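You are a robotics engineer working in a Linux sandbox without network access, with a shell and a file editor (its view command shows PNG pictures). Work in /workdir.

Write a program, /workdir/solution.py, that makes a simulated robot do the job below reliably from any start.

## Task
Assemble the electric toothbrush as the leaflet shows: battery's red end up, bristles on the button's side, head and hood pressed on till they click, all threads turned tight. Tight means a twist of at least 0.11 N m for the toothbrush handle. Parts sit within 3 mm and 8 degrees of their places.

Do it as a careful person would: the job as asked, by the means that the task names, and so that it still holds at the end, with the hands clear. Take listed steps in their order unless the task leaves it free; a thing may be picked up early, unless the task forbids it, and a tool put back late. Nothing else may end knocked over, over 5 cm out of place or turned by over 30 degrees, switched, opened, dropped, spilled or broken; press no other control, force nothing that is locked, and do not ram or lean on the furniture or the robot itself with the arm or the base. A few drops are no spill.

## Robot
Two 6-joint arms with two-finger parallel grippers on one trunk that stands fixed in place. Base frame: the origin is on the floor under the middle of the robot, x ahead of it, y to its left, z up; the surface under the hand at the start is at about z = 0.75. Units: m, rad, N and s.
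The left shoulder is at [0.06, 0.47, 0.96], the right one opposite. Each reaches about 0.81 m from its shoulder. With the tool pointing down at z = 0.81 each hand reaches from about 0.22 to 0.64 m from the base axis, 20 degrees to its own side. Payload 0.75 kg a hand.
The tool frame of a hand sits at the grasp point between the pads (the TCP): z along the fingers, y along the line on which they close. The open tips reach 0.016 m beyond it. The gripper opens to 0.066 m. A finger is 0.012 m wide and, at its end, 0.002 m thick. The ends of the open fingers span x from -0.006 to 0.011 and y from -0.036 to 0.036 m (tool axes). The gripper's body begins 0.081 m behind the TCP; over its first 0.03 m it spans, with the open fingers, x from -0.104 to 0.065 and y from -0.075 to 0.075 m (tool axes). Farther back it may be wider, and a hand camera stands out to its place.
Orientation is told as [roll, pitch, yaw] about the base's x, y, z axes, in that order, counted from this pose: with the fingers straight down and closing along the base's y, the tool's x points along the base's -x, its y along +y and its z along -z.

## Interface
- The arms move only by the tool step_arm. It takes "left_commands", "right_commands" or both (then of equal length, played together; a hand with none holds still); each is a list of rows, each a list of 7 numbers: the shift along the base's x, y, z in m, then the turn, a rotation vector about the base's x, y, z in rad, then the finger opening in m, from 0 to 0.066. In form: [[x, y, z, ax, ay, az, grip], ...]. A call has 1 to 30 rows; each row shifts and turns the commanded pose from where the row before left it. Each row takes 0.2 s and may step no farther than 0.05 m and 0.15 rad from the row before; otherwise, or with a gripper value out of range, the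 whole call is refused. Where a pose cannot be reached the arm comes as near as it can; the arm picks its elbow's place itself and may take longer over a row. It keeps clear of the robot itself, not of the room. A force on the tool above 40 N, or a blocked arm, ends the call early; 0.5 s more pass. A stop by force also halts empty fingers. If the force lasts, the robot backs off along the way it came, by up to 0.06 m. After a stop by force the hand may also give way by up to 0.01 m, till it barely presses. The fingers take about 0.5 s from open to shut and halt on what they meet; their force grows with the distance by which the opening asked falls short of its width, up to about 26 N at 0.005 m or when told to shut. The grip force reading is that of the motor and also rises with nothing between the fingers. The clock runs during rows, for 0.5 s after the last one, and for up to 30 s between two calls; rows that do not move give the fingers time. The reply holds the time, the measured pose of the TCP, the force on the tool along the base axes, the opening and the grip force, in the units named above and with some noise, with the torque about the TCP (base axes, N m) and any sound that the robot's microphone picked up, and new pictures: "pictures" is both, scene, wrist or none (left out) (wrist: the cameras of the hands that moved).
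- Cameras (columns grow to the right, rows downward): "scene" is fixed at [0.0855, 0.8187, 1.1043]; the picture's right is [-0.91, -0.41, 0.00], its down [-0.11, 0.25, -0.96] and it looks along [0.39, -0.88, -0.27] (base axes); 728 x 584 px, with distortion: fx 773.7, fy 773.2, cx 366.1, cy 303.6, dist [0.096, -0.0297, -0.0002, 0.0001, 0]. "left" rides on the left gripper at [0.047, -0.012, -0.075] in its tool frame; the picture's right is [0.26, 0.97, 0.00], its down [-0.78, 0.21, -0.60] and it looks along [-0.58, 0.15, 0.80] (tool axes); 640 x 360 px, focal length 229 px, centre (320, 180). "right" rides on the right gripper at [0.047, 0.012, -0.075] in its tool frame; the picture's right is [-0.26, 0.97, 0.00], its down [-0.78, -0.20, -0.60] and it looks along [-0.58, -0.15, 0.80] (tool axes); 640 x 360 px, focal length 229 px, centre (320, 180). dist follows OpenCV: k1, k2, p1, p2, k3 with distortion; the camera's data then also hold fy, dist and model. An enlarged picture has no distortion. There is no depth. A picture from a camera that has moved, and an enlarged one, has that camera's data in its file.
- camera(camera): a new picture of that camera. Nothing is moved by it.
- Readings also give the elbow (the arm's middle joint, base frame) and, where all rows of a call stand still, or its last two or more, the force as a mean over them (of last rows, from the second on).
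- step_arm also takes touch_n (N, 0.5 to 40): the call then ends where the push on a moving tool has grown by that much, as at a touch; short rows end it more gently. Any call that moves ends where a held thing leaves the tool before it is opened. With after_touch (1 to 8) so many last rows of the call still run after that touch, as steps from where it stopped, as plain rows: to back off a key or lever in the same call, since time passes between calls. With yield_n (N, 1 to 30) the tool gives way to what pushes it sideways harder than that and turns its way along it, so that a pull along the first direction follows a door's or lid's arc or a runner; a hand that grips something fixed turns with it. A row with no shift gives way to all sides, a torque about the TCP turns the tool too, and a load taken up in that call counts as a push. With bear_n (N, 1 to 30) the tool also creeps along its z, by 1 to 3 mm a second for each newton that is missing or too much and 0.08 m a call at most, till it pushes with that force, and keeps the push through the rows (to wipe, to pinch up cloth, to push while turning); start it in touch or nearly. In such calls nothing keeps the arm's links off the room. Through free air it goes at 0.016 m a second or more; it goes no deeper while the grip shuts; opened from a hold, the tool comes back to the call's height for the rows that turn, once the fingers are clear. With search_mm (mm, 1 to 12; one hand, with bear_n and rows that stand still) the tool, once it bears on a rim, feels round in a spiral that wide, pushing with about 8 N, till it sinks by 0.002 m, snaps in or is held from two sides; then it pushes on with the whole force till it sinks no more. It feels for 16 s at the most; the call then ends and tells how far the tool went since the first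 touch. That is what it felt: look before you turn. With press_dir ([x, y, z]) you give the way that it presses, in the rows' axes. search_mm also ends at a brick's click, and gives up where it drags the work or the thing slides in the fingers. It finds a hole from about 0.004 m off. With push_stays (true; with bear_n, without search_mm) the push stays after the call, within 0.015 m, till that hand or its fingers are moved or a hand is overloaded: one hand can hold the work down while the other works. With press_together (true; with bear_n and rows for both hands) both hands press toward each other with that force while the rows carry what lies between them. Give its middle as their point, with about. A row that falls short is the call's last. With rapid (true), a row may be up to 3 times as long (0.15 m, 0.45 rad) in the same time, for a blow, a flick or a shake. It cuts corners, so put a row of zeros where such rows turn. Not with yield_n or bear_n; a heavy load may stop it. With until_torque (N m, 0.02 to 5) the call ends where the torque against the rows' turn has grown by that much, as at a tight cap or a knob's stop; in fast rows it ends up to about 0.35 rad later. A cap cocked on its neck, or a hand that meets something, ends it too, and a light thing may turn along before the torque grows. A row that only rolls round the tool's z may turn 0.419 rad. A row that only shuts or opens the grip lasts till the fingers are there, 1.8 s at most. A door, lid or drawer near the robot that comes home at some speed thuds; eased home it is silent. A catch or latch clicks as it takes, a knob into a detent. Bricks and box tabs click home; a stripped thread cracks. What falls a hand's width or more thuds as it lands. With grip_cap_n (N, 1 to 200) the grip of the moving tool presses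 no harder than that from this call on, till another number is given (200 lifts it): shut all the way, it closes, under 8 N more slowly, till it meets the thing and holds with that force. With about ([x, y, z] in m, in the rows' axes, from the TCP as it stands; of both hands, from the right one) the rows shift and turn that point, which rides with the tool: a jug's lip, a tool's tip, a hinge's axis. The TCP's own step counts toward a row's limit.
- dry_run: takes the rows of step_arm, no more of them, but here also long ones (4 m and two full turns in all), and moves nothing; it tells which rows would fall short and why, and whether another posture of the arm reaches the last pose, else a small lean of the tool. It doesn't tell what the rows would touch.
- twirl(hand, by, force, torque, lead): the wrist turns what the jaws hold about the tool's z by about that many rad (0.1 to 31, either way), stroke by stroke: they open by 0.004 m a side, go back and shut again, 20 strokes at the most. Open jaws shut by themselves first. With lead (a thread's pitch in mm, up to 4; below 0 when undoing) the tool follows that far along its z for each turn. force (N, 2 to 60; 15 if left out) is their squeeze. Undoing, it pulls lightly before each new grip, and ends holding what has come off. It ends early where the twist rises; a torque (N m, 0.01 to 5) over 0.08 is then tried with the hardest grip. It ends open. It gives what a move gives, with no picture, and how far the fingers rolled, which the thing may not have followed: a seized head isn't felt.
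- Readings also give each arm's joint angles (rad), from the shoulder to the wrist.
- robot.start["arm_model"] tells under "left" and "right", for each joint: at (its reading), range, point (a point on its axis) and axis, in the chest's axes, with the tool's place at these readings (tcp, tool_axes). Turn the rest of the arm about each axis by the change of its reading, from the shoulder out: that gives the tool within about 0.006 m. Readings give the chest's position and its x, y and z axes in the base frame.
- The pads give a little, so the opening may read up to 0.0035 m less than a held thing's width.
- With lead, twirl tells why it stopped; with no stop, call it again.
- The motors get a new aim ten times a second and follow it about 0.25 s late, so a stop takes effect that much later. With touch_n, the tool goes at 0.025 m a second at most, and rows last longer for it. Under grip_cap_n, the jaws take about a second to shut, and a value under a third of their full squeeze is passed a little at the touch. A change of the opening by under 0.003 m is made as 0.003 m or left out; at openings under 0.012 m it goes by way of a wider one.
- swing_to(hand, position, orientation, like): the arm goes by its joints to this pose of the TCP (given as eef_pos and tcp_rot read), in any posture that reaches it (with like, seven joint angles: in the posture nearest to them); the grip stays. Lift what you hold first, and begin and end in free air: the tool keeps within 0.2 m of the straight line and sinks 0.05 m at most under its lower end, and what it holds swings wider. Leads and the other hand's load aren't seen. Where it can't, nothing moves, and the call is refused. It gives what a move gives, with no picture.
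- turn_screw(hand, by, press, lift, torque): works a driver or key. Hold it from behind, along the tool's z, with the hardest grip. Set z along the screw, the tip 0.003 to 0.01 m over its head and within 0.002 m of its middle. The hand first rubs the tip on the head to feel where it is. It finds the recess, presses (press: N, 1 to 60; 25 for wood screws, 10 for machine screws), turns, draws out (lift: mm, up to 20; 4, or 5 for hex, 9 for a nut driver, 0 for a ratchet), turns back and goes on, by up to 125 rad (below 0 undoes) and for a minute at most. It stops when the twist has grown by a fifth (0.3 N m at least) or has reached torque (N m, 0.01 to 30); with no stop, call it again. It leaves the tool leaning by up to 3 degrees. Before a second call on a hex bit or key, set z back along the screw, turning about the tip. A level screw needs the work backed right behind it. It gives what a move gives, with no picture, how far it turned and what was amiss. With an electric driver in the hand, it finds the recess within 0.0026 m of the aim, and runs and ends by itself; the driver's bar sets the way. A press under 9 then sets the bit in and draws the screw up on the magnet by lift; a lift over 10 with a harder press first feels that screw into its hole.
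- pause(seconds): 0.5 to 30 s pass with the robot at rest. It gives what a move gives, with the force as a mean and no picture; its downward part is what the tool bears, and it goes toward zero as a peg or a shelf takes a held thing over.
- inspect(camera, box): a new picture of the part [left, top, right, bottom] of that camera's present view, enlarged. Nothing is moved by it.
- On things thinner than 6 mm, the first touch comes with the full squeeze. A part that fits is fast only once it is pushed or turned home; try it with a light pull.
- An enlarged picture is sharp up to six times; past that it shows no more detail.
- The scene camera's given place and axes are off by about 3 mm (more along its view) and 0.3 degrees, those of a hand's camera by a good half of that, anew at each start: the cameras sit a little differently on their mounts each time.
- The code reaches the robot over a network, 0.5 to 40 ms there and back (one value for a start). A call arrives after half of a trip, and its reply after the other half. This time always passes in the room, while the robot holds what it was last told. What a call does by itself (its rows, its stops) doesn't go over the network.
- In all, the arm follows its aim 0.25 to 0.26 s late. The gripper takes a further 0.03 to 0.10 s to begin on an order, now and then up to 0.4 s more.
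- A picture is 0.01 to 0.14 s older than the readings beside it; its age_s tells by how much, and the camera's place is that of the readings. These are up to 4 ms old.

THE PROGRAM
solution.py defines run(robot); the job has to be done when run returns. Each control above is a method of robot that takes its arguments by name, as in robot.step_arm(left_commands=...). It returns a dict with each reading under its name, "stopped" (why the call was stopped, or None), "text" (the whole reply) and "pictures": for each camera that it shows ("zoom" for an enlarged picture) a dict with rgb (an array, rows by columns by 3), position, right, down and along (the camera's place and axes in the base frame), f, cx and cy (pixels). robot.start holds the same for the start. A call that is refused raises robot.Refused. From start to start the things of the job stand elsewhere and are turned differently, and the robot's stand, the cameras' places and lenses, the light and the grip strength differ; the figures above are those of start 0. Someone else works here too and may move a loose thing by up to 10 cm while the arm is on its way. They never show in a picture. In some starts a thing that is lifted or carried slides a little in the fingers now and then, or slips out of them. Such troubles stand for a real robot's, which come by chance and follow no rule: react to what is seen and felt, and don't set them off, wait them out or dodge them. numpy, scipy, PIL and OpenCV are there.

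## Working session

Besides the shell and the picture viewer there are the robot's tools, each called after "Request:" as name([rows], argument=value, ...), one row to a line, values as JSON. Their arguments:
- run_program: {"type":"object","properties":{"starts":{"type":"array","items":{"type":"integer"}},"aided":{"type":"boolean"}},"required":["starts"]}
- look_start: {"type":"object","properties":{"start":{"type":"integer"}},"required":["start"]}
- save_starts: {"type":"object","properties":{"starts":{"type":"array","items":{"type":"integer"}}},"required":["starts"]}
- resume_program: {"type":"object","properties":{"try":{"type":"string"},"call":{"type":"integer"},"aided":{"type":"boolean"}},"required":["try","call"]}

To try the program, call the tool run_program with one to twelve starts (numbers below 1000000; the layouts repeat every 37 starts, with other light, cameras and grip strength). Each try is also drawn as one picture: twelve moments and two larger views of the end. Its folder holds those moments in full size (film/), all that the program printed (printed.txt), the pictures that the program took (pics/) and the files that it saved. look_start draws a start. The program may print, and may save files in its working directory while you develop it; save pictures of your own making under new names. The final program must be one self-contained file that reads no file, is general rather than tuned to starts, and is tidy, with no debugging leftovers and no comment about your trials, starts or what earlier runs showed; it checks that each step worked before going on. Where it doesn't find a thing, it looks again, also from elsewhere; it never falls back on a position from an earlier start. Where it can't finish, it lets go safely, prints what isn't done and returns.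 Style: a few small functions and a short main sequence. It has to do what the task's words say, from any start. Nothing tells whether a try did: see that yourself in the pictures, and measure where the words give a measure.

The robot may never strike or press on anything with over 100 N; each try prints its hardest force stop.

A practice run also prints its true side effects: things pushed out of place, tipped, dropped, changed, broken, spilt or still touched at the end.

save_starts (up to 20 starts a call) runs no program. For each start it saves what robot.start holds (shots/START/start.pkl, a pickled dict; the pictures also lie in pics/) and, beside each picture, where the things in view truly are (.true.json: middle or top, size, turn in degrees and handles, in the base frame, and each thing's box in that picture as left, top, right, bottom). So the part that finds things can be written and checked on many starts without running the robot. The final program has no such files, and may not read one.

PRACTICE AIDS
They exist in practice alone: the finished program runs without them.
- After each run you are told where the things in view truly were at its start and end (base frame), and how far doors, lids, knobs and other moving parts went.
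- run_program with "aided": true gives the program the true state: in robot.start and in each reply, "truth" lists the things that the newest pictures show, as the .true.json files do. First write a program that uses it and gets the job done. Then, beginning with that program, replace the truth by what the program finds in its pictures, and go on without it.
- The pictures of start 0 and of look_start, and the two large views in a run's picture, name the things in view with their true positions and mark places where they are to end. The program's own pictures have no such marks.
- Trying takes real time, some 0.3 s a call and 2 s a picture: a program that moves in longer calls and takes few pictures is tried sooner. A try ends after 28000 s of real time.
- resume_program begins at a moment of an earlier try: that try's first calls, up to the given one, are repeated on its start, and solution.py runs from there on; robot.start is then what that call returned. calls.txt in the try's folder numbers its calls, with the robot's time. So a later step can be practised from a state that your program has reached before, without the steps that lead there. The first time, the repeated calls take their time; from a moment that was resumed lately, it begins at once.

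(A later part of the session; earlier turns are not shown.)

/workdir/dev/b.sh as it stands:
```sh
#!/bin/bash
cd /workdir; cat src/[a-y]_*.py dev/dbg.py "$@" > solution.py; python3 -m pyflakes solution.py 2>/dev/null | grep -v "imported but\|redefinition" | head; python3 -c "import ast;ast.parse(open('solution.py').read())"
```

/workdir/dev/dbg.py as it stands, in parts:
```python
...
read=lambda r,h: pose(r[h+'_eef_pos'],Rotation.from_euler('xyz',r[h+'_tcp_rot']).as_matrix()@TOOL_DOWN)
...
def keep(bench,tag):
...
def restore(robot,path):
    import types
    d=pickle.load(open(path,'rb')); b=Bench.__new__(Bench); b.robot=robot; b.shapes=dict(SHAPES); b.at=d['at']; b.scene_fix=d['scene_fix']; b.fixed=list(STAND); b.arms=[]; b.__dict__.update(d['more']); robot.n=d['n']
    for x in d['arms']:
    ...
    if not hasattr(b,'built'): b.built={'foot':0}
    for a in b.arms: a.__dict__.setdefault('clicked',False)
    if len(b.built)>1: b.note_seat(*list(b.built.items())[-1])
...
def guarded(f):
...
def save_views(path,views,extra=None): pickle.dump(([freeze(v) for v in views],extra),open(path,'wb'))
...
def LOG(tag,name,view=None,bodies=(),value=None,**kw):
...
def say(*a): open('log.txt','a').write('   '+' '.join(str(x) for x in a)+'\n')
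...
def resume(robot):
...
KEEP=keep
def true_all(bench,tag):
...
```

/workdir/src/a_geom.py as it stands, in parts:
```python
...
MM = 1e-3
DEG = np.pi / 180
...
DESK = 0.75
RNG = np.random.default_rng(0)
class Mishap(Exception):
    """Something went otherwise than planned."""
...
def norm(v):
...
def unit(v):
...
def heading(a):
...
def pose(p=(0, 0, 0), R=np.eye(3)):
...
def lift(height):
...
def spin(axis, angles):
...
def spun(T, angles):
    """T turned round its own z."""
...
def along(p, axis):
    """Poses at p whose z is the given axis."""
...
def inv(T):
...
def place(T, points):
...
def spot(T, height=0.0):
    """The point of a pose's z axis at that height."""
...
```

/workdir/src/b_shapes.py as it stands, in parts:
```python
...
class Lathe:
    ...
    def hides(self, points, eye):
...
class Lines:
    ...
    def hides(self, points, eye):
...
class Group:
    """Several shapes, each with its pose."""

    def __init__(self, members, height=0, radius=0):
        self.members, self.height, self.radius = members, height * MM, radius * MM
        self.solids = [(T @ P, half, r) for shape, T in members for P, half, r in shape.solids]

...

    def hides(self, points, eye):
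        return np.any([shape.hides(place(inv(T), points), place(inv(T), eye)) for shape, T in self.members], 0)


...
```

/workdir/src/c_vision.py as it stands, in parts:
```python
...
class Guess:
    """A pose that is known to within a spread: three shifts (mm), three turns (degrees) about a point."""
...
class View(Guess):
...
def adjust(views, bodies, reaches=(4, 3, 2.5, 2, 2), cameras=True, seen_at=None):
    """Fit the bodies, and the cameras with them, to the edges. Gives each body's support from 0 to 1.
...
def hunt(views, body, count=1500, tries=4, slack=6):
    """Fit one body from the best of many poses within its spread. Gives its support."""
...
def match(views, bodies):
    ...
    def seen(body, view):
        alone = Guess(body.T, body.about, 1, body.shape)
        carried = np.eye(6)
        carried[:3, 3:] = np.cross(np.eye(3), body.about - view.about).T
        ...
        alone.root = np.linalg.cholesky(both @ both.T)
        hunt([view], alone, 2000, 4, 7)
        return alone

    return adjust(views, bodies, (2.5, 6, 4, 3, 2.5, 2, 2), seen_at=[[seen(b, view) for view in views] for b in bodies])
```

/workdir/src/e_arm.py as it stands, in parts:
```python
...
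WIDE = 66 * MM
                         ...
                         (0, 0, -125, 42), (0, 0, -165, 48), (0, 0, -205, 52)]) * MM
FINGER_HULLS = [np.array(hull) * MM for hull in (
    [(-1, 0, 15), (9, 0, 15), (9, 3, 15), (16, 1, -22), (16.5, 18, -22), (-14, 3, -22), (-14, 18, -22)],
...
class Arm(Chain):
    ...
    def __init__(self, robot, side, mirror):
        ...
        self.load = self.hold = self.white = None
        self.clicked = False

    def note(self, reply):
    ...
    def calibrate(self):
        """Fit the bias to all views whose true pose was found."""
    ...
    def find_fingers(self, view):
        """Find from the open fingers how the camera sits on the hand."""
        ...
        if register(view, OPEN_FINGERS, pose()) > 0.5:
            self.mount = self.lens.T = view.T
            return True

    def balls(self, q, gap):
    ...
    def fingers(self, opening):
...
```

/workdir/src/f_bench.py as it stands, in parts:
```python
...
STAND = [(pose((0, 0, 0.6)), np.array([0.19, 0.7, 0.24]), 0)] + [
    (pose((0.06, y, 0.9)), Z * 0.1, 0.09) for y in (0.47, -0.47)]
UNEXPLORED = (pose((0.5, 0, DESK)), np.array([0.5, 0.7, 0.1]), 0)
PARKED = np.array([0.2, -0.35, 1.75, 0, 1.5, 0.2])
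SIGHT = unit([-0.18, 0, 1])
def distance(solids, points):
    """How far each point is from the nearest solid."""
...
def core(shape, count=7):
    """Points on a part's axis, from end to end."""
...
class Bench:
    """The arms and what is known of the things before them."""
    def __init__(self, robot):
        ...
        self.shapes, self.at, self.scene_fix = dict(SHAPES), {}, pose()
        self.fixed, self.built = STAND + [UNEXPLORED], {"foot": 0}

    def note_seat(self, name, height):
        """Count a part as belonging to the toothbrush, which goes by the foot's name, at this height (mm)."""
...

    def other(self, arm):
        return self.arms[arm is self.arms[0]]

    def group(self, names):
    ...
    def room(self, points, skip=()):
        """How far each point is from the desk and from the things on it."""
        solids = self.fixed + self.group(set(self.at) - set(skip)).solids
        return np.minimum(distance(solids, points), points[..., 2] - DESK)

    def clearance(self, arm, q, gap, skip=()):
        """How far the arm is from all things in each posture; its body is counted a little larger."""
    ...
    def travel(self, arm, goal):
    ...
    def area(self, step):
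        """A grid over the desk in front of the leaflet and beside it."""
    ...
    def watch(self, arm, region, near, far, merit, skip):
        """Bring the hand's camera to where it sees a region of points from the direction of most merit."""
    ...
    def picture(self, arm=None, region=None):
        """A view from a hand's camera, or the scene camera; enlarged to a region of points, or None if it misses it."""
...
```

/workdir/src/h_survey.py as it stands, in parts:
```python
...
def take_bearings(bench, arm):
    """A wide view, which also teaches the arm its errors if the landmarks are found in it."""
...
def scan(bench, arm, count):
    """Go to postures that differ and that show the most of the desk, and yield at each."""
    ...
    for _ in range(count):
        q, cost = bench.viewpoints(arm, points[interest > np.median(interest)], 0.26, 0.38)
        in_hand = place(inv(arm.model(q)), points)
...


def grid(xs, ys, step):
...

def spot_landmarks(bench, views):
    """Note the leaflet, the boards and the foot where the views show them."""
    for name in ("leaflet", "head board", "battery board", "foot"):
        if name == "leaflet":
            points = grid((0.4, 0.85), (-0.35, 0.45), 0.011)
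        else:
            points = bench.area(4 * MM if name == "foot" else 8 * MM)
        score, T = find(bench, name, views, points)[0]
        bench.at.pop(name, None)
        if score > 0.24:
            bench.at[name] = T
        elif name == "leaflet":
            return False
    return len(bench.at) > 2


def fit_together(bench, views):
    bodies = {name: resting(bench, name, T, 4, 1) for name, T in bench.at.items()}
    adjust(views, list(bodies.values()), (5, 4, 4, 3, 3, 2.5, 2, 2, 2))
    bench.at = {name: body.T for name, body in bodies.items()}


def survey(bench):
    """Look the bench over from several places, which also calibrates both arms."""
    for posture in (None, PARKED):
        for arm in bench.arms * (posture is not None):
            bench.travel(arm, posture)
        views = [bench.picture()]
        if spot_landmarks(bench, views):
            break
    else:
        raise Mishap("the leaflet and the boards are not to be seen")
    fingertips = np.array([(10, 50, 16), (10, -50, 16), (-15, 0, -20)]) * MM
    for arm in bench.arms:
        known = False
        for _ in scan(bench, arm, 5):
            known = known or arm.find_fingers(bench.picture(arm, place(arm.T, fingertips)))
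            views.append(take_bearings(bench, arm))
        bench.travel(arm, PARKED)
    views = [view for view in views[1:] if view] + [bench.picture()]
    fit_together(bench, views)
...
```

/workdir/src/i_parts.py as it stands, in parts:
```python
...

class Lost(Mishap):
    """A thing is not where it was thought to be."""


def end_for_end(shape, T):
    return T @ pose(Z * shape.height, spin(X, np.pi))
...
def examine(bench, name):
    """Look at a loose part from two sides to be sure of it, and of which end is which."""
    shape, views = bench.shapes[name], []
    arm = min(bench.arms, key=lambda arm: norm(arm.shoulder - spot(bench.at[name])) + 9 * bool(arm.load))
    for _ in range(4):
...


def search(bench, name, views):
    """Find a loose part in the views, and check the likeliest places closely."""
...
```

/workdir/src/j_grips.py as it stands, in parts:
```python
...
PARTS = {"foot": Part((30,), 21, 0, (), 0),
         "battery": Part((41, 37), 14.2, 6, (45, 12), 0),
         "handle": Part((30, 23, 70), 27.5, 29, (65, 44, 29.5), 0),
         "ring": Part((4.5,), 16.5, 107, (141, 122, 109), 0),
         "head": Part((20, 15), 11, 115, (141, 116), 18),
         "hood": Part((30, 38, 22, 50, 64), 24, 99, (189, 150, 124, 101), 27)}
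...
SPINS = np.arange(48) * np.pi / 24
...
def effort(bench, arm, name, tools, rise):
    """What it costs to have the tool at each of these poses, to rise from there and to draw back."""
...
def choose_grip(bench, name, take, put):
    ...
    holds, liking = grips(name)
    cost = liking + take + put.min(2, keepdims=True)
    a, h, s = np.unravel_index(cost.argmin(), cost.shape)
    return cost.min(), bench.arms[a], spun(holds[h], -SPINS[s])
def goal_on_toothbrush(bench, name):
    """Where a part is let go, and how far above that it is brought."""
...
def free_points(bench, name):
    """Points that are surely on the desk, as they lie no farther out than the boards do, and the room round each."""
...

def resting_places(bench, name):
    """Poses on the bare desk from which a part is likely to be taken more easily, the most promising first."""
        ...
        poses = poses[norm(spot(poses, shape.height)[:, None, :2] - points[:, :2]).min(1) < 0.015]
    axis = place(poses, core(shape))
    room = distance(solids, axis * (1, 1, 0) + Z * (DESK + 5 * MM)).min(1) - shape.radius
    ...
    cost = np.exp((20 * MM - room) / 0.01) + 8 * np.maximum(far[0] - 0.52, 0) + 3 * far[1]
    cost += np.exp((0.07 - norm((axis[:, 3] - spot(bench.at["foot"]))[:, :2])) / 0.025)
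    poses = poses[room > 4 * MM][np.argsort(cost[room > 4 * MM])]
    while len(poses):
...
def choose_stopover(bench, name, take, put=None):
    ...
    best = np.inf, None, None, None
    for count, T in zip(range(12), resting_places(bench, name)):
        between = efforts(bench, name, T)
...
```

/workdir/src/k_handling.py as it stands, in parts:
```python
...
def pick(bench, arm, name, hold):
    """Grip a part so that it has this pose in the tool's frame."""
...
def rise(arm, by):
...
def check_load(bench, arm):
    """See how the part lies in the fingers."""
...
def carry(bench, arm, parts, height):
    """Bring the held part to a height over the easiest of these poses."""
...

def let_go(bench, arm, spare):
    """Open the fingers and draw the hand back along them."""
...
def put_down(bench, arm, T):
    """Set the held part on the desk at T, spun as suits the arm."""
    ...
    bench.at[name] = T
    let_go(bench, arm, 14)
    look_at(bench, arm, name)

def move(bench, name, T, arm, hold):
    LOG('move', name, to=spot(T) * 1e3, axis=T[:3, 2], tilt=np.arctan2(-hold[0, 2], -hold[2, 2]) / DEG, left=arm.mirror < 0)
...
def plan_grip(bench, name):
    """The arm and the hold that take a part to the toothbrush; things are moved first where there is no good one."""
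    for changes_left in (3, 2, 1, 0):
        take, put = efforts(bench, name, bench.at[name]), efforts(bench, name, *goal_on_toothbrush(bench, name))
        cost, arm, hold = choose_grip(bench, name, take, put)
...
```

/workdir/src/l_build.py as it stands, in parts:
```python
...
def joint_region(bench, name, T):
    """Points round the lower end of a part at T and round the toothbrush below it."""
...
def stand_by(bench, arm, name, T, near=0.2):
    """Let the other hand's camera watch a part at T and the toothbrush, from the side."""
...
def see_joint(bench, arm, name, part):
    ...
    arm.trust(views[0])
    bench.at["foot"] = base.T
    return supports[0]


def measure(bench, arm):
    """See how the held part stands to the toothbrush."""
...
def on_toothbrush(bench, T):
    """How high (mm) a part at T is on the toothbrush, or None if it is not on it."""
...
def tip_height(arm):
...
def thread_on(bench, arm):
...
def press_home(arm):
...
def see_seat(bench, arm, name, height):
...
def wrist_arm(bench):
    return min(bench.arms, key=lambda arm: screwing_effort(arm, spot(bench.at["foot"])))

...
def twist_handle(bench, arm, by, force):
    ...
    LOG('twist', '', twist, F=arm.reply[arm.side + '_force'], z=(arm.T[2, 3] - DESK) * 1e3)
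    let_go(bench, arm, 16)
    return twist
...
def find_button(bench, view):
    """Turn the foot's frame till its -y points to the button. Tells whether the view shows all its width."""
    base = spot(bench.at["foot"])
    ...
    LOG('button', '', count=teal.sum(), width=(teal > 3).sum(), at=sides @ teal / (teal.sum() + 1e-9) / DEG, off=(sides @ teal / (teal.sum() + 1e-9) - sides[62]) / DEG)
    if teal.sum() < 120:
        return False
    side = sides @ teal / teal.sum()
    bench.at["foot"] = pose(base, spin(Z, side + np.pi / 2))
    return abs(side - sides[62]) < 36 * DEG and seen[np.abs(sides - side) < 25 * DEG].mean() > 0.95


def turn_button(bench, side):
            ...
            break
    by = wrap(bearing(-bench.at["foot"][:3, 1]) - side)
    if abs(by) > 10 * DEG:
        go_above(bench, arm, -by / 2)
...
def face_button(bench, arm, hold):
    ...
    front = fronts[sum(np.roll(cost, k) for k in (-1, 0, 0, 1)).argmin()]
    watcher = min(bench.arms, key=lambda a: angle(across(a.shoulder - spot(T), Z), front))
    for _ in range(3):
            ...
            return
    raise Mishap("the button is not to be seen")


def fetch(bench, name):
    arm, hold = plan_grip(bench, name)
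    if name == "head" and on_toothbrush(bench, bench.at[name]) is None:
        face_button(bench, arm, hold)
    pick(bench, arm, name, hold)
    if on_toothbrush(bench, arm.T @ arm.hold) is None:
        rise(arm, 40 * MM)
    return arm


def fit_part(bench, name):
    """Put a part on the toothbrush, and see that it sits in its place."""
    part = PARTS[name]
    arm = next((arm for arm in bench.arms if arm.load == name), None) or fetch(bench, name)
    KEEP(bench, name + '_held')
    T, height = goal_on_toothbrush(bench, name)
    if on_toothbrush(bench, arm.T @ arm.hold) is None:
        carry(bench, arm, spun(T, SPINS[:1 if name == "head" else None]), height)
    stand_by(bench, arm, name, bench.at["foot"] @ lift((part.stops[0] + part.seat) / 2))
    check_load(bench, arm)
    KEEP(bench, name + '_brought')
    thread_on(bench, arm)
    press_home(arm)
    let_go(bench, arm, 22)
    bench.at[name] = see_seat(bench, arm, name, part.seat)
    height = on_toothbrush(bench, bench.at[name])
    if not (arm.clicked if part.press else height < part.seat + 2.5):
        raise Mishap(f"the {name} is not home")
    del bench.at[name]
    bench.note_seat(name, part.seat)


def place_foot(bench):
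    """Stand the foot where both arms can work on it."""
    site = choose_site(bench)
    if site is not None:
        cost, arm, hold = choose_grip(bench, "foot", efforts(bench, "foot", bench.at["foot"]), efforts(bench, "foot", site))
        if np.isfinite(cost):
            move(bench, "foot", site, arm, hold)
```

View /workdir/runs/040_start42/film.png

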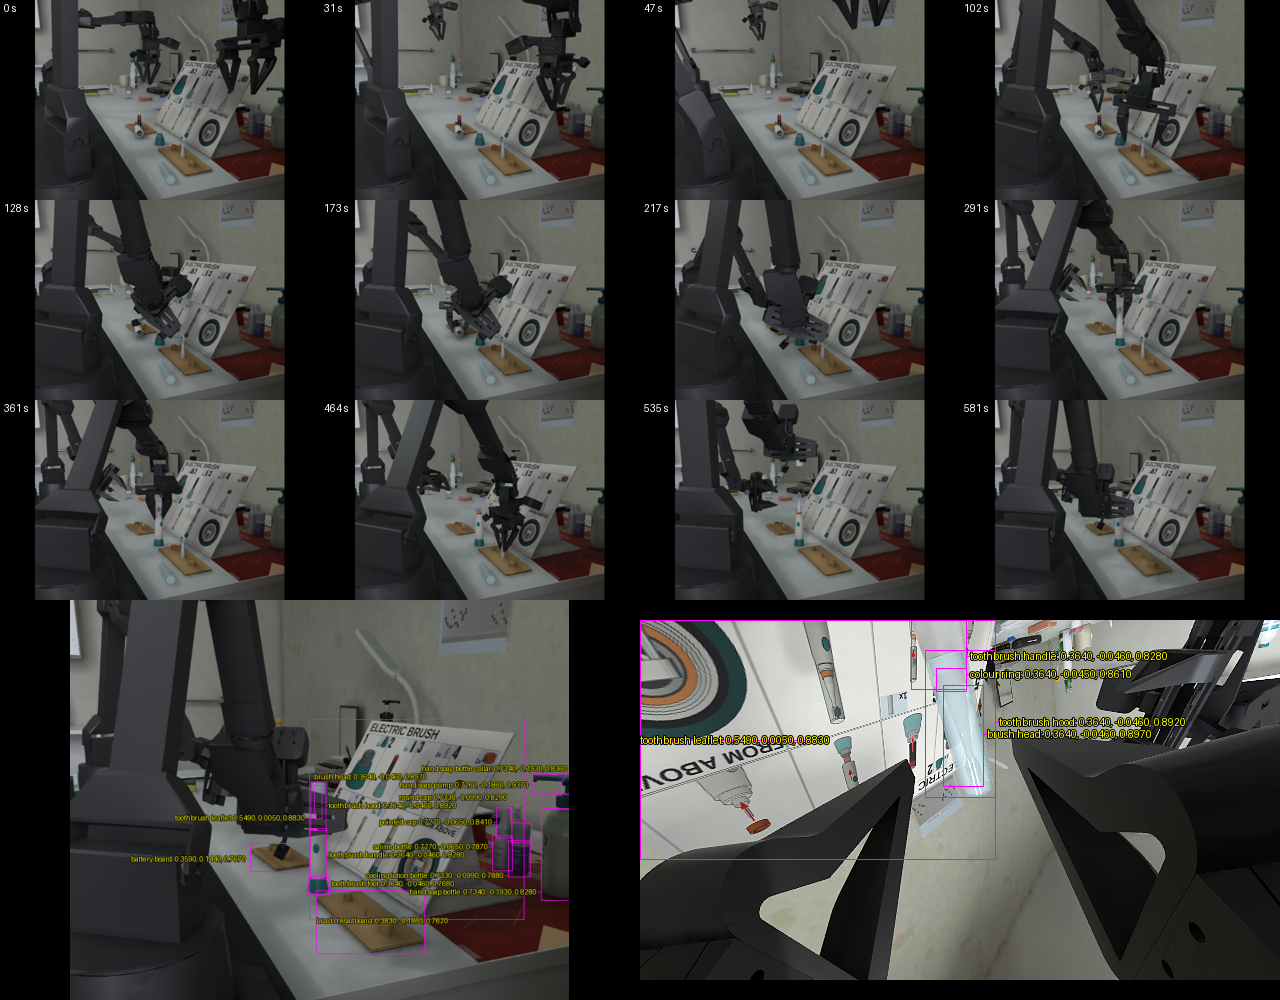

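```bash
cd /workdir; python3 - <<'EOF'
import re
def sub(f,a,b,cnt=1):
    s=open(f).read(); assert a in s,(f,a); open(f,'w').write(s.replace(a,b,cnt))
def cut(f,a,b,new):
    s=open(f).read(); i=s.index(a); j=s.index(b,i) if b else len(s); open(f,'w').write(s[:i]+new+s[j:])
# bench
sub('src/f_bench.py','''UNEXPLORED = (pose((0.5, 0, DESK)), np.array([0.5, 0.7, 0.1]), 0)
''','')
sub('src/f_bench.py','''        self.fixed, self.built = STAND + [UNEXPLORED], {"foot": 0}
''','''        self.built, self.unexplored, self.mishaps = {"foot": 0}, 0.1, 0
''')
sub('src/f_bench.py','''        """How far each point is from the desk and from the things on it."""
        solids = self.fixed + self.group(set(self.at) - set(skip)).solids
        return np.minimum(distance(solids, points), points[..., 2] - DESK)
''','''        """How far each point is from the things, and from the desk with the unexplored height over it."""
        solids = STAND + self.group(set(self.at) - set(skip)).solids
        return np.minimum(distance(solids, points), points[..., 2] - DESK - self.unexplored)
''')
sub('src/f_bench.py','''    def other(self, arm):
''','''    def holder(self, name):
        return next((arm for arm in self.arms if arm.load == name), None)

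    def free_arms(self):
        return [arm for arm in self.arms if not arm.load]

    def other(self, arm):
''')
sub('src/e_arm.py','''        self.clicked = False
''','''        self.clicked = self.knows_fingers = False
''')
sub('src/e_arm.py','''            self.mount = self.lens.T = view.T
            return True
''','''            self.mount = self.lens.T = view.T
            self.knows_fingers = True
''')
sub('src/h_survey.py','''0.26, 0.38)''','''bench.unexplored + 0.16, bench.unexplored + 0.28)''')
cut('src/h_survey.py','def spot_landmarks',None,'''def spot_landmarks(bench, views):
    """Note the leaflet, the boards and the foot where the views show them. Tells whether enough was found."""
    for name in ("leaflet", "head board", "battery board") + ("foot",) * (not bench.holder("foot")):
        if name == "leaflet":
            points = grid((0.4, 0.85), (-0.35, 0.45), 0.011)
        else:
            points = bench.area(4 * MM if name == "foot" else 8 * MM)
        before = bench.at.pop(name, pose())
        score, T = find(bench, name, views, points)[0]
        LOG('landmark', name, score, at=spot(T) * 1e3)
        if score > 0.24:
            bench.at[name] = pose(spot(T), before[:3, :3]) if name == "foot" else T
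        elif name == "leaflet":
            return False
    return len(bench.at) > 2


def fit_together(bench, views):
    bodies = {name: resting(bench, name, T, 4, 1) for name, T in bench.at.items()}
    adjust(views, list(bodies.values()), (5, 4, 4, 3, 3, 2.5, 2, 2, 2))
    bench.at = {name: body.T for name, body in bodies.items()}


def park(bench):
    for arm in bench.arms:
        bench.travel(arm, PARKED)


def survey(bench):
    """Look the bench over from several places, which also calibrates the arms. Gives the views."""
    bench.unexplored = max(0.1, bench.shapes["foot"].height)
    bench.at = {name: T for name, T in bench.at.items() if name not in HOMES}
    if "leaflet" not in bench.at and not spot_landmarks(bench, [bench.picture()]):
        park(bench)
        if not spot_landmarks(bench, [bench.picture()]):
            raise Mishap("the leaflet and the boards are not to be seen")
    views = []
    for arm in bench.free_arms():
        arm.fingers(WIDE)
        for _ in scan(bench, arm, 5):
            if not arm.knows_fingers:
                arm.find_fingers(bench.picture(arm, place(arm.T, FINGERTIPS)))
            views.append(take_bearings(bench, arm))
        bench.travel(arm, PARKED)
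    views = [view for view in views if view] + [bench.picture()]
    fit_together(bench, views)
    if not spot_landmarks(bench, views) or "foot" not in bench.at and not bench.holder("foot"):
        raise Mishap("the leaflet, a board or the foot is not to be seen")
    fit_together(bench, views)
    bench.scene_fix = views[-1].T @ inv(views[-1].told)
    for arm in bench.arms:
        arm.calibrate()
    return views
''')
sub('src/e_arm.py','''FINGER_HULLS =''','''FINGERTIPS = np.array([(10, 50, 16), (10, -50, 16), (-15, 0, -20)]) * MM
FINGER_HULLS =''')
sub('src/i_parts.py','''class Lost(Mishap):
    """A thing is not where it was thought to be."""


''','')
sub('src/i_parts.py','''    arm = min(bench.arms, key=lambda arm: norm(arm.shoulder - spot(bench.at[name])) + 9 * bool(arm.load))''','''    arm = min(bench.free_arms(), key=lambda arm: norm(arm.shoulder - spot(bench.at[name])))''')
sub('src/j_grips.py','''    cost = liking + take + put.min(2, keepdims=True)
''','''    cost = liking + take + put.min(2, keepdims=True) + RNG.random((len(holds), 1)) * min(0.3 * bench.mishaps, 0.9)
''')
cut('src/j_grips.py','def resting_places','    axis = place(poses, core(shape))','''def resting_places(bench, name, upright):
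    """Poses on the bare desk from which a part is likely to be taken more easily, the most promising first."""
    shape = SHAPES[name]
    points, room = free_points(bench, name)
    solids = bench.group(set(bench.at) - {name}).solids
    if upright:
        poses = pose(points, spin(Z, -np.pi / 2))
    else:
        axes = heading(np.array([130, 155, 180, 205, 230]) * DEG)
        poses = along(points[:, None] + Z * shape.radius + axes * -shape.height / 2, axes).reshape(-1, 4, 4)
        poses = poses[norm(spot(poses, shape.height)[:, None, :2] - points[:, :2]).min(1) < 0.015]
''')
sub('src/j_grips.py','''    cost += np.exp((0.07 - norm((axis[:, 3] - spot(bench.at["foot"]))[:, :2])) / 0.025)
''','''    cost += np.exp((0.055 - distance(bench.group({"foot"} - {name}).solids, axis[:, 3])) / 0.025)
''')
sub('src/j_grips.py','''resting_places(bench, name)):''','''resting_places(bench, name, upright=name in ("ring", "head"))):''')
sub('src/k_handling.py','''def move(bench, name, T, arm, hold):''','''def unload(bench, arm):
    """Set the held part down wherever that is easy."""
    for upright in (True, False):
        for _, T in zip(range(15), resting_places(bench, arm.load, upright)):
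            if effort(bench, arm, arm.load, spun(T, SPINS) @ inv(arm.hold), 40 * MM).min() < 4:
                return put_down(bench, arm, T)
    raise Mishap(f"there is no place to put the {arm.load} down")


def move(bench, name, T, arm, hold):''')
sub('src/k_handling.py','''    for changes_left in (3, 2, 1, 0):
''','''    if name not in bench.at:
        raise Mishap(f"the {name} is not to be found")
    for changes_left in (3, 2, 1, 0):
''')
sub('src/k_handling.py','def let_go(bench, arm, spare):','def let_go(arm, spare):')
sub('src/k_handling.py','let_go(bench, arm, 14)','let_go(arm, 14)')
f='src/l_build.py'
sub(f,'let_go(bench, arm, 16)','let_go(arm, 16)')
sub(f,'''    bench.at["foot"] = base.T
    return supports[0]
''','''    bench.at["foot"] = base.T
    if "ring" in bench.built:
        any(find_button(bench, view) for view in views)
    return supports[0]
''')
sub(f,'return min(bench.arms, key=lambda arm: screwing_effort','return min(bench.free_arms(), key=lambda arm: screwing_effort')
sub(f,'watcher = min(bench.arms,','watcher = min(bench.free_arms(),')
sub(f,'''    if teal.sum() < 120:
        return False
    side = sides @ teal / teal.sum()
    bench.at["foot"] = pose(base, spin(Z, side + np.pi / 2))
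    return abs(side - sides[62]) < 36 * DEG and seen[np.abs(sides - side) < 25 * DEG].mean() > 0.95
''','''    side = sides @ teal / max(teal.sum(), 1)
    whole = 350 < teal.sum() < 650 and abs(side - sides[62]) < 36 * DEG and seen[np.abs(sides - side) < 25 * DEG].all()
    if whole:
        bench.at["foot"] = pose(base, spin(Z, side + np.pi / 2))
    return whole
''')
sub(f,'''"""Turn the foot's frame till its -y points to the button. Tells whether the view shows all its width."""''','''"""Tells whether the view shows the whole button, and if so turns the foot's frame till its -y points to it."""''')
sub(f,'''            break
    by = wrap''','''            break
    else:
        raise Mishap("the button is not to be seen")
    by = wrap''')
sub(f,'''    raise Mishap("the button is not to be seen")


def fetch''','''    raise Mishap("the button does not face the right way")


def fetch''')
cut(f,'def fetch','def place_foot','''def fetch(bench, name):
    """Get a part into a hand and over the toothbrush. Gives that arm."""
    arm = bench.holder(name)
    arm, hold = (arm, arm.hold) if arm else plan_grip(bench, name)
    seated = not arm.load and on_toothbrush(bench, bench.at[name])
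    if name == "head" and not seated:
        face_button(bench, arm, hold)
    if not arm.load:
        pick(bench, arm, name, hold)
        KEEP(bench, name + '_held')
        if not seated:
            rise(arm, 40 * MM)
    if not seated:
        T, height = goal_on_toothbrush(bench, name)
        carry(bench, arm, spun(T, SPINS[:1 if name == "head" else None]), height)
    return arm


def accept(bench, arm, name):
    """Count a part that was left on the toothbrush as built in, if it sits in its place."""
    part = PARTS[name]
    bench.at[name] = bench.at["foot"] @ lift(part.seat)
    bench.at[name] = see_seat(bench, arm, name, part.seat)
    if on_toothbrush(bench, bench.at[name]) < part.seat + 2.5 and (arm.clicked or not part.press):
        del bench.at[name]
        bench.note_seat(name, part.seat)
        arm.clicked = False


def fit_part(bench, name):
    """Put a part on the toothbrush, and see that it sits in its place."""
    for _ in range(3):
        if name in bench.built:
            return
        arm = fetch(bench, name)
        stand_by(bench, arm, name, bench.at["foot"] @ lift((PARTS[name].stops[0] + PARTS[name].seat) / 2))
        check_load(bench, arm)
        KEEP(bench, name + '_brought')
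        thread_on(bench, arm)
        press_home(arm)
        bench.at[name] = arm.T @ arm.hold
        let_go(arm, 22)
        accept(bench, arm, name)
    if name not in bench.built:
        raise Mishap(f"the {name} does not go home")


''')
EOF
cat > src/m_main.py <<'EOF'


# ------------------------------------------------------------------- the job

def withdraw(bench, arm):
    """Get a hand away from things after a mishap; it keeps a part that it still holds."""
    name = arm.load
    if name:
        arm.fingers(0)
        if arm.gap / MM > PARTS[name].thickness - 5 and not arm.clicked:
            return rise(arm, np.clip(bench.shapes["foot"].height + 25 * MM - tip_height(arm) * MM, MM, 0.12))
        bench.at[name] = arm.T @ arm.hold
    if name or bench.clearance(arm, arm.q, arm.gap) < 20 * MM:
        let_go(arm, 16)


def look_on_toothbrush(bench, name):
    """See whether a part has stayed on the toothbrush."""
    arm = max(bench.free_arms(), key=lambda arm: arm.clicked)
    T = bench.at[name] = bench.at["foot"] @ lift(PARTS[name].seat)
    bench.watch(arm, joint_region(bench, name, T), 0.18, 0.28, lambda d: -2 * unit(d)[:, 2], ["foot", name])
    stand_by(bench, arm, name, T)
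    try:
        accept(bench, arm, name)
    except Mishap:
        del bench.at[name]


def take_stock(bench):
    """Find everything anew."""
    above = [name for name in HOMES if name in bench.at and "foot" in bench.at
             and norm((spot(bench.at[name]) - spot(bench.at["foot"]))[:2]) < 12 * MM]
    views = survey(bench)
    SAVE(bench, views)
    for name in above:
        bench.unexplored = 0.04
        look_on_toothbrush(bench, name)
    loose = [name for name in SEARCH_ORDER if name not in {**bench.built, **bench.at} and not bench.holder(name)]
    for name in loose:
        score, T = find(bench, name, views, bench.area(5 * MM))[0]
        LOG('find', name, score, at=spot(T, SHAPES[name].height / 2) * 1e3, axis=T[:3, 2])
        if score > 0.15:
            bench.at[name] = T
    bench.unexplored = 0
    for name in loose:
        if not (name in bench.at and examine(bench, name)):
            search(bench, name, views)


def recover(bench, keep):
    """Get the hands clear, find everything anew, and put down what is held unless it is to be kept."""
    for arm in bench.arms:
        withdraw(bench, arm)
    take_stock(bench)
    for arm in bench.arms:
        if arm.load not in (None, keep):
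            unload(bench, arm)


def persevere(bench, step, *names):
    """Do a step; after a mishap, take stock and try it again. Tells whether it got done."""
    for bench.mishaps in range(7):
        try:
            if bench.mishaps:
                recover(bench, keep=names[0] if names and bench.mishaps % 2 else None)
            step(bench, *names)
            return True
        except Exception as mishap:
            TRACE(bench, mishap)
            print(f"Mishap: {mishap}")
    return False


def clear_hands(bench):
    for arm in bench.arms:
        if arm.load:
            unload(bench, arm)
    park(bench)


SEARCH_ORDER = ("ring", "battery", "handle", "head", "hood")
STEPS = [("finding the parts", take_stock), ("standing the foot", place_foot),
         ("putting the battery in", fit_part, "battery"), ("putting the handle on", fit_part, "handle"),
         ("screwing the handle tight", screw_tight), ("putting the ring on", fit_part, "ring"),
         ("pressing the head on", fit_part, "head"), ("pressing the hood on", fit_part, "hood")]
EOF
python3 - <<'EOF'
s=open('/workdir/dev/dbg.py').read()
s=s.replace("b.fixed=list(STAND); ","b.unexplored=0; b.mishaps=0; ")
s=s.replace("for a in b.arms: a.__dict__.setdefault('clicked',False)","for a in b.arms: a.__dict__.setdefault('clicked',False); a.__dict__.setdefault('knows_fingers',True)")
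s+='''
def SAVE(bench,views): save_views(f'views{bench.robot.n}.pkl',views,bench.at)
def TRACE(bench,e):
    say('MISHAP',f'@{bench.robot.n}',repr(e)[:200],' '.join(f'{t.name}:{t.lineno}' for t in traceback.extract_tb(e.__traceback__)[1:][-6:])); true_all(bench,'mishap'); keep(bench,f'm{bench.robot.n}')
    bench.total=getattr(bench,'total',0)+1
    if bench.total>=LIMIT or not isinstance(e,Mishap) and bench.total>=2: raise SystemError('enough')
LIMIT=5
def steps(bench,first=0,last=99):
    for k,(what,*step) in enumerate(STEPS):
        if first<=k<=last:
            bench.step=k
            if k: keep(bench,f's{k}')
            print(f'{k}@{bench.robot.n}',end=' ')
            if not persevere(bench,*step): print('FAILED',what); break
            true_all(bench,what)
            if k==0: say('AT',{n:(spot(T,SHAPES[n].height/2)*1e3).round().astype(int).tolist() for n,T in bench.at.items() if n in PARTS})
    else: print('DONE')
    keep(bench,'end'); clear_hands(bench)
'''
open('/workdir/dev/dbg.py','w').write(s)
EOF
cat > dev/f1.py <<'EOF'
run=guarded(lambda robot: steps(Bench(robot)))
EOF
cat > dev/f2.py <<'EOF'
def main(robot):
    bench=resume(robot); bench.total=0; steps(bench,bench.step)
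run=guarded(main)
EOF
cat > dev/l.sh <<'EOF'
#!/bin/bash
# brief log: l.sh run [pattern]
cd /workdir; for d in runs/$1*; do echo "== $d"; grep -v "adv " $d/log.txt | awk '!/joint/ || /change/' | grep -E "${2:-MISHAP|caught|move |grip |stopped|twist|snap|thud|crack}" | cut -c1-${3:-200}; done
EOF
chmod +x dev/l.sh; dev/b.sh dev/f1.py; dev/show.sh 040_start42 3 16 17 18 19 63 65
```

```text
(no output)
```

View /workdir/tmp/a.png

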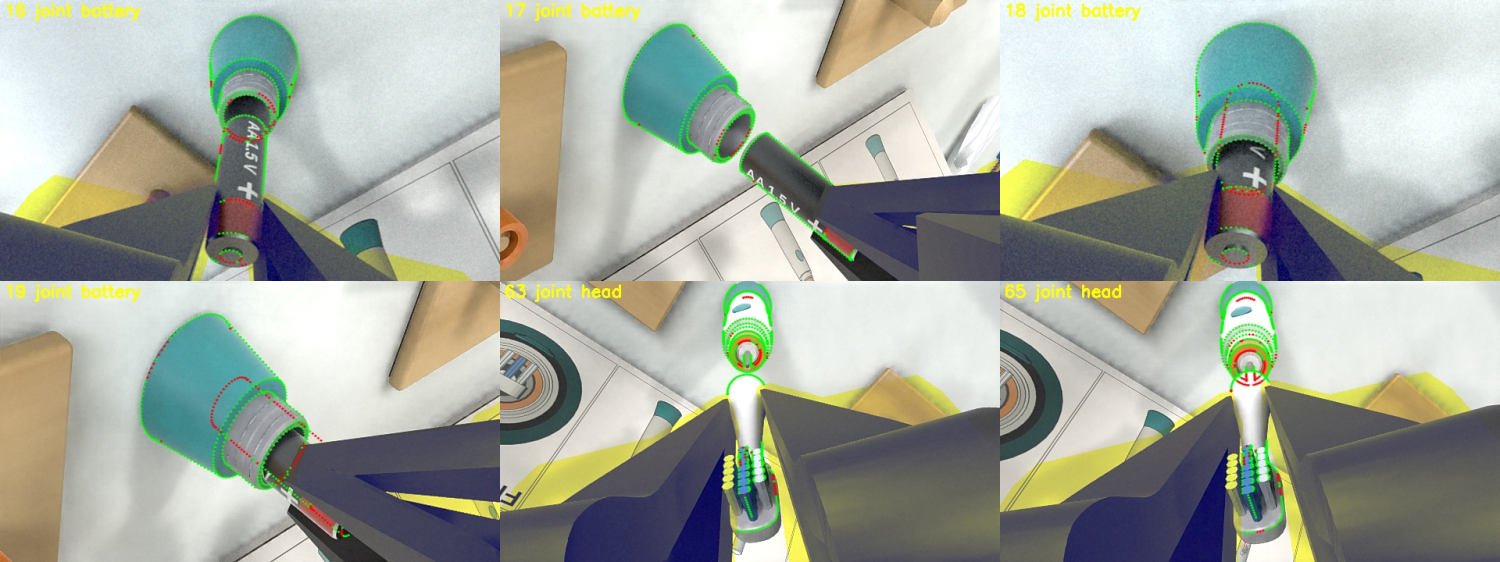

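```bash
cd /workdir; python3 - <<'EOF'
def sub(f,a,b,cnt=1):
    s=open(f).read(); assert a in s,(f,a); open(f,'w').write(s.replace(a,b,cnt))
sub('src/b_shapes.py','''    """Several shapes, each with its pose."""

    def __init__(self, members, height=0, radius=0):
        self.members, self.height, self.radius = members, height * MM, radius * MM
''','''    """Several shapes, each with its pose, and screens that only hide them."""

    def __init__(self, members, height=0, radius=0, screens=()):
        self.members, self.height, self.radius, self.screens = members, height * MM, radius * MM, screens
''')
sub('src/b_shapes.py','''        return np.any([shape.hides(place(inv(T), points), place(inv(T), eye)) for shape, T in self.members], 0)''','''        return np.any([shape.hides(place(inv(T), points), place(inv(T), eye))
                       for shape, T in (*self.members, *self.screens)], 0)''')
sub('src/c_vision.py','''        alone = Guess(body.T, body.about, 1, body.shape)
        carried''','''        screens = [(b.shape, inv(body.T) @ b.T) for b in bodies if b is not body]
        alone = Guess(body.T, body.about, 1, Group([(body.shape, pose())], screens=screens))
        carried''')
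sub('src/c_vision.py','''        hunt([view], alone, 2000, 4, 7)
''','''        hunt([view], alone, 2000, 4, 7)
        alone.shape = body.shape
''')
EOF
dev/b.sh dev/f1.py
```

```text
(no output)
```

Request:
run_program(starts=[49,37,38,45,47,48], aided=true)

```text
start 49: the simulator could not run this start; take another

start 37: the program ran to its end; ended at 1116 s after 737 calls; force stops 4, the hardest at 40 N; side effects: none; picture: runs/041_start37/film.png
truly, at the start (base frame, m): toothbrush foot middle [0.464, 0.158, 0.768], turned -78.0 degrees; toothbrush battery middle [0.513, 0.306, 0.757], turned -89.0 degrees; colour ring middle [0.433, 0.035, 0.77], turned -90.0 degrees; toothbrush handle middle [0.419, 0.353, 0.771], turned 163.0 degrees; brush head middle [0.432, -0.025, 0.79], turned -90.0 degrees; toothbrush hood middle [0.546, 0.041, 0.762], turned 170.0 degrees; brush head board middle [0.433, -0.025, 0.762], turned -90.0 degrees; battery board middle [0.446, 0.302, 0.767], turned -87.0 degrees; toothbrush leaflet middle [0.665, 0.14, 0.883], turned -90.0 degrees; right desk drawer middle [0.49, 0.147, 0.649], slid to 0.0 (shut 0.0, open 0.35)
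truly, at the end (base frame, m): toothbrush foot middle [0.455, 0.166, 0.768], turned 168.0 degrees; toothbrush battery middle [0.455, 0.166, 0.781], turned 176.0 degrees; colour ring middle [0.455, 0.166, 0.861], turned -44.0 degrees; toothbrush handle middle [0.455, 0.166, 0.828], turned 52.0 degrees; brush head middle [0.433, -0.024, 0.79], turned -91.0 degrees; toothbrush hood middle [0.546, 0.041, 0.762], turned 170.0 degrees; brush head board middle [0.433, -0.024, 0.762], turned -90.0 degrees; battery board middle [0.446, 0.302, 0.767], turned -87.0 degrees; toothbrush leaflet middle [0.665, 0.14, 0.883], turned -90.0 degrees; right desk drawer middle [0.49, 0.147, 0.649], slid to 0.0 (shut 0.0, open 0.35); leather pouch middle [0.853, 0.248, 0.789]; crumpled tissue middle [0.722, 0.469, 0.757], its own corners [[0.655, 0.482, 0.76], [0.708, 0.405, 0.758], [0.788, 0.449, 0.756], [0.753, 0.536, 0.755]], 74% lying open
truly, parts that move: right desk drawer slides from 0 (shut) to 350 (open) mm: 0 at the start, 0 to 0 on the way, 0 at the end; laptop lid turns from 0 (shut) to 135 (open) degrees: -0 at the start, -0 to -0 on the way, -0 at the end; hand soap pump slides from 0 (shut) to 13 (open) mm: -0 at the start, -0 to -0 on the way, -0 at the end; sprayer button slides from 0 (shut) to 4 (open) mm: -0 at the start, -0 to -0 on the way, -0 at the end
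0@0 1@60 2@61 Mishap: the left arm stopped: stopped in row 1 (left hand): the force on the tool passed its limit at 40 N (the readings are from after the stop); the commanded pose is now the measured one
Mishap: the left arm stopped: stopped in row 1 (left hand): the force on the tool passed its limit at 40 N (the readings are from after the stop); the commanded pose is now the measured one
Mishap: the left arm stopped: stopped in row 1 (left hand): the force on the tool passed its limit at 40 N (the readings are from after the stop); the commanded pose is now the measured one
Mishap: the left arm stopped: stopped in row 1 (left hand): the force on the tool passed its limit at 40 N (the readings are from after the stop); the commanded pose is now the measured one
3@493 4@559 5@672 6@723 EXC SystemError('enough') [('run', 1980), ('<lambda>', 2051), ('steps', 2046), ('persevere', 1904), ('TRACE', 2038)]

start 38: the simulator could not run this start; take another

start 45: the program ran to its end; ended at 1284 s after 948 calls; force stops 0; side effects: tb head is still touched; picture: runs/041_start45/film.png
truly, at the start (base frame, m): toothbrush foot middle [0.389, 0.067, 0.768], turned -78.0 degrees; toothbrush battery middle [0.399, 0.116, 0.757], turned -114.0 degrees; colour ring middle [0.341, -0.047, 0.77], turned -75.0 degrees; toothbrush handle middle [0.258, 0.177, 0.763], turned -127.0 degrees; brush head middle [0.355, -0.105, 0.79], turned -75.0 degrees; toothbrush hood middle [0.371, -0.163, 0.8], turned -75.0 degrees; battery board middle [0.372, 0.26, 0.767], turned -97.0 degrees; brush head board middle [0.356, -0.105, 0.762], turned -75.0 degrees; toothbrush leaflet middle [0.552, 0.05, 0.883], turned -88.0 degrees
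truly, at the end (base frame, m): toothbrush foot middle [0.327, -0.41, 0.991], turned 25.0 degrees; colour ring middle [0.335, -0.413, 1.084], turned 136.0 degrees; toothbrush handle middle [0.332, -0.412, 1.051], turned -71.0 degrees; brush head middle [0.34, -0.415, 1.127], turned -64.0 degrees; toothbrush hood middle [0.368, -0.163, 0.8], turned -75.0 degrees; battery board middle [0.372, 0.26, 0.767], turned -97.0 degrees
truly, parts that move: sprayer button slides from 0 (shut) to 4 (open) mm: -0 at the start, -0 to -0 on the way, -0 at the end; right desk drawer slides from 0 (shut) to 350 (open) mm: 0 at the start, 0 to 0 on the way, 0 at the end; laptop lid turns from 0 (shut) to 135 (open) degrees: -0 at the start, -0 to -0 on the way, -0 at the end; hand soap pump slides from 0 (shut) to 13 (open) mm: -0 at the start, -0 to -0 on the way, -0 at the end; book cover turns from 0 (shut) to 188 (open) degrees: -0 at the start, -0 to -0 on the way, -0 at the end
0@0 1@58 2@59 3@194 4@251 5@368 Mishap: the ring is not to be seen in the hand
6@650 Mishap: the foot is not where it was
Mishap: the foot is not where it was
Mishap: the toothbrush is not where it was
EXC SystemError('enough') [('run', 1980), ('<lambda>', 2051), ('steps', 2046), ('persevere', 1904), ('TRACE', 2038)]

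start 47: the program ran to its end; ended at 1004 s after 645 calls; force stops 0; side effects: none; picture: runs/041_start47/film.png
truly, at the start (base frame, m): toothbrush foot middle [0.475, -0.017, 0.768], turned -73.0 degrees; toothbrush battery middle [0.471, 0.138, 0.783], turned -104.0 degrees; colour ring middle [0.452, -0.143, 0.77], turned -81.0 degrees; toothbrush handle middle [0.396, -0.01, 0.763], turned -114.0 degrees; brush head middle [0.461, -0.202, 0.79], turned -81.0 degrees; toothbrush hood middle [0.428, -0.247, 0.77], turned 127.0 degrees; battery board middle [0.431, 0.162, 0.767], turned -82.0 degrees; brush head board middle [0.462, -0.202, 0.762], turned -81.0 degrees; toothbrush leaflet middle [0.633, -0.05, 0.883], turned -90.0 degrees; right desk drawer middle [0.49, -0.003, 0.649], slid to 0.0 (shut 0.0, open 0.35)
truly, at the end (base frame, m): toothbrush foot middle [0.407, 0.06, 0.768], turned 171.0 degrees; colour ring middle [0.407, 0.06, 0.861], turned -18.0 degrees; toothbrush handle middle [0.407, 0.06, 0.828], turned -156.0 degrees; brush head middle [0.461, -0.203, 0.79], turned -82.0 degrees; toothbrush hood middle [0.428, -0.248, 0.77], turned 127.0 degrees; brush head board middle [0.462, -0.203, 0.762], turned -81.0 degrees; battery board middle [0.431, 0.162, 0.767], turned -82.0 degrees; toothbrush leaflet middle [0.633, -0.05, 0.883], turned -90.0 degrees; right desk drawer middle [0.49, -0.003, 0.649], slid to 0.0 (shut 0.0, open 0.35)
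truly, parts that move: right desk drawer slides from 0 (shut) to 350 (open) mm: 0 at the start, 0 to 0 on the way, 0 at the end; left desk drawer slides from 0 (shut) to 350 (open) mm: 0 at the start, 0 to 0 on the way, 0 at the end; sprayer button slides from 0 (shut) to 4 (open) mm: -0 at the start, -0 to -0 on the way, -0 at the end
0@0 1@63 Mishap: the fingers missed the foot
2@144 3@203 4@265 5@389 6@471 Mishap: the foot is not where it was
Mishap: the foot is not where it was
Mishap: the foot is not where it was
EXC SystemError('enough') [('run', 1980), ('<lambda>', 2051), ('steps', 2046), ('persevere', 1904), ('TRACE', 2038)]

start 48: the simulator could not run this start; take another
```

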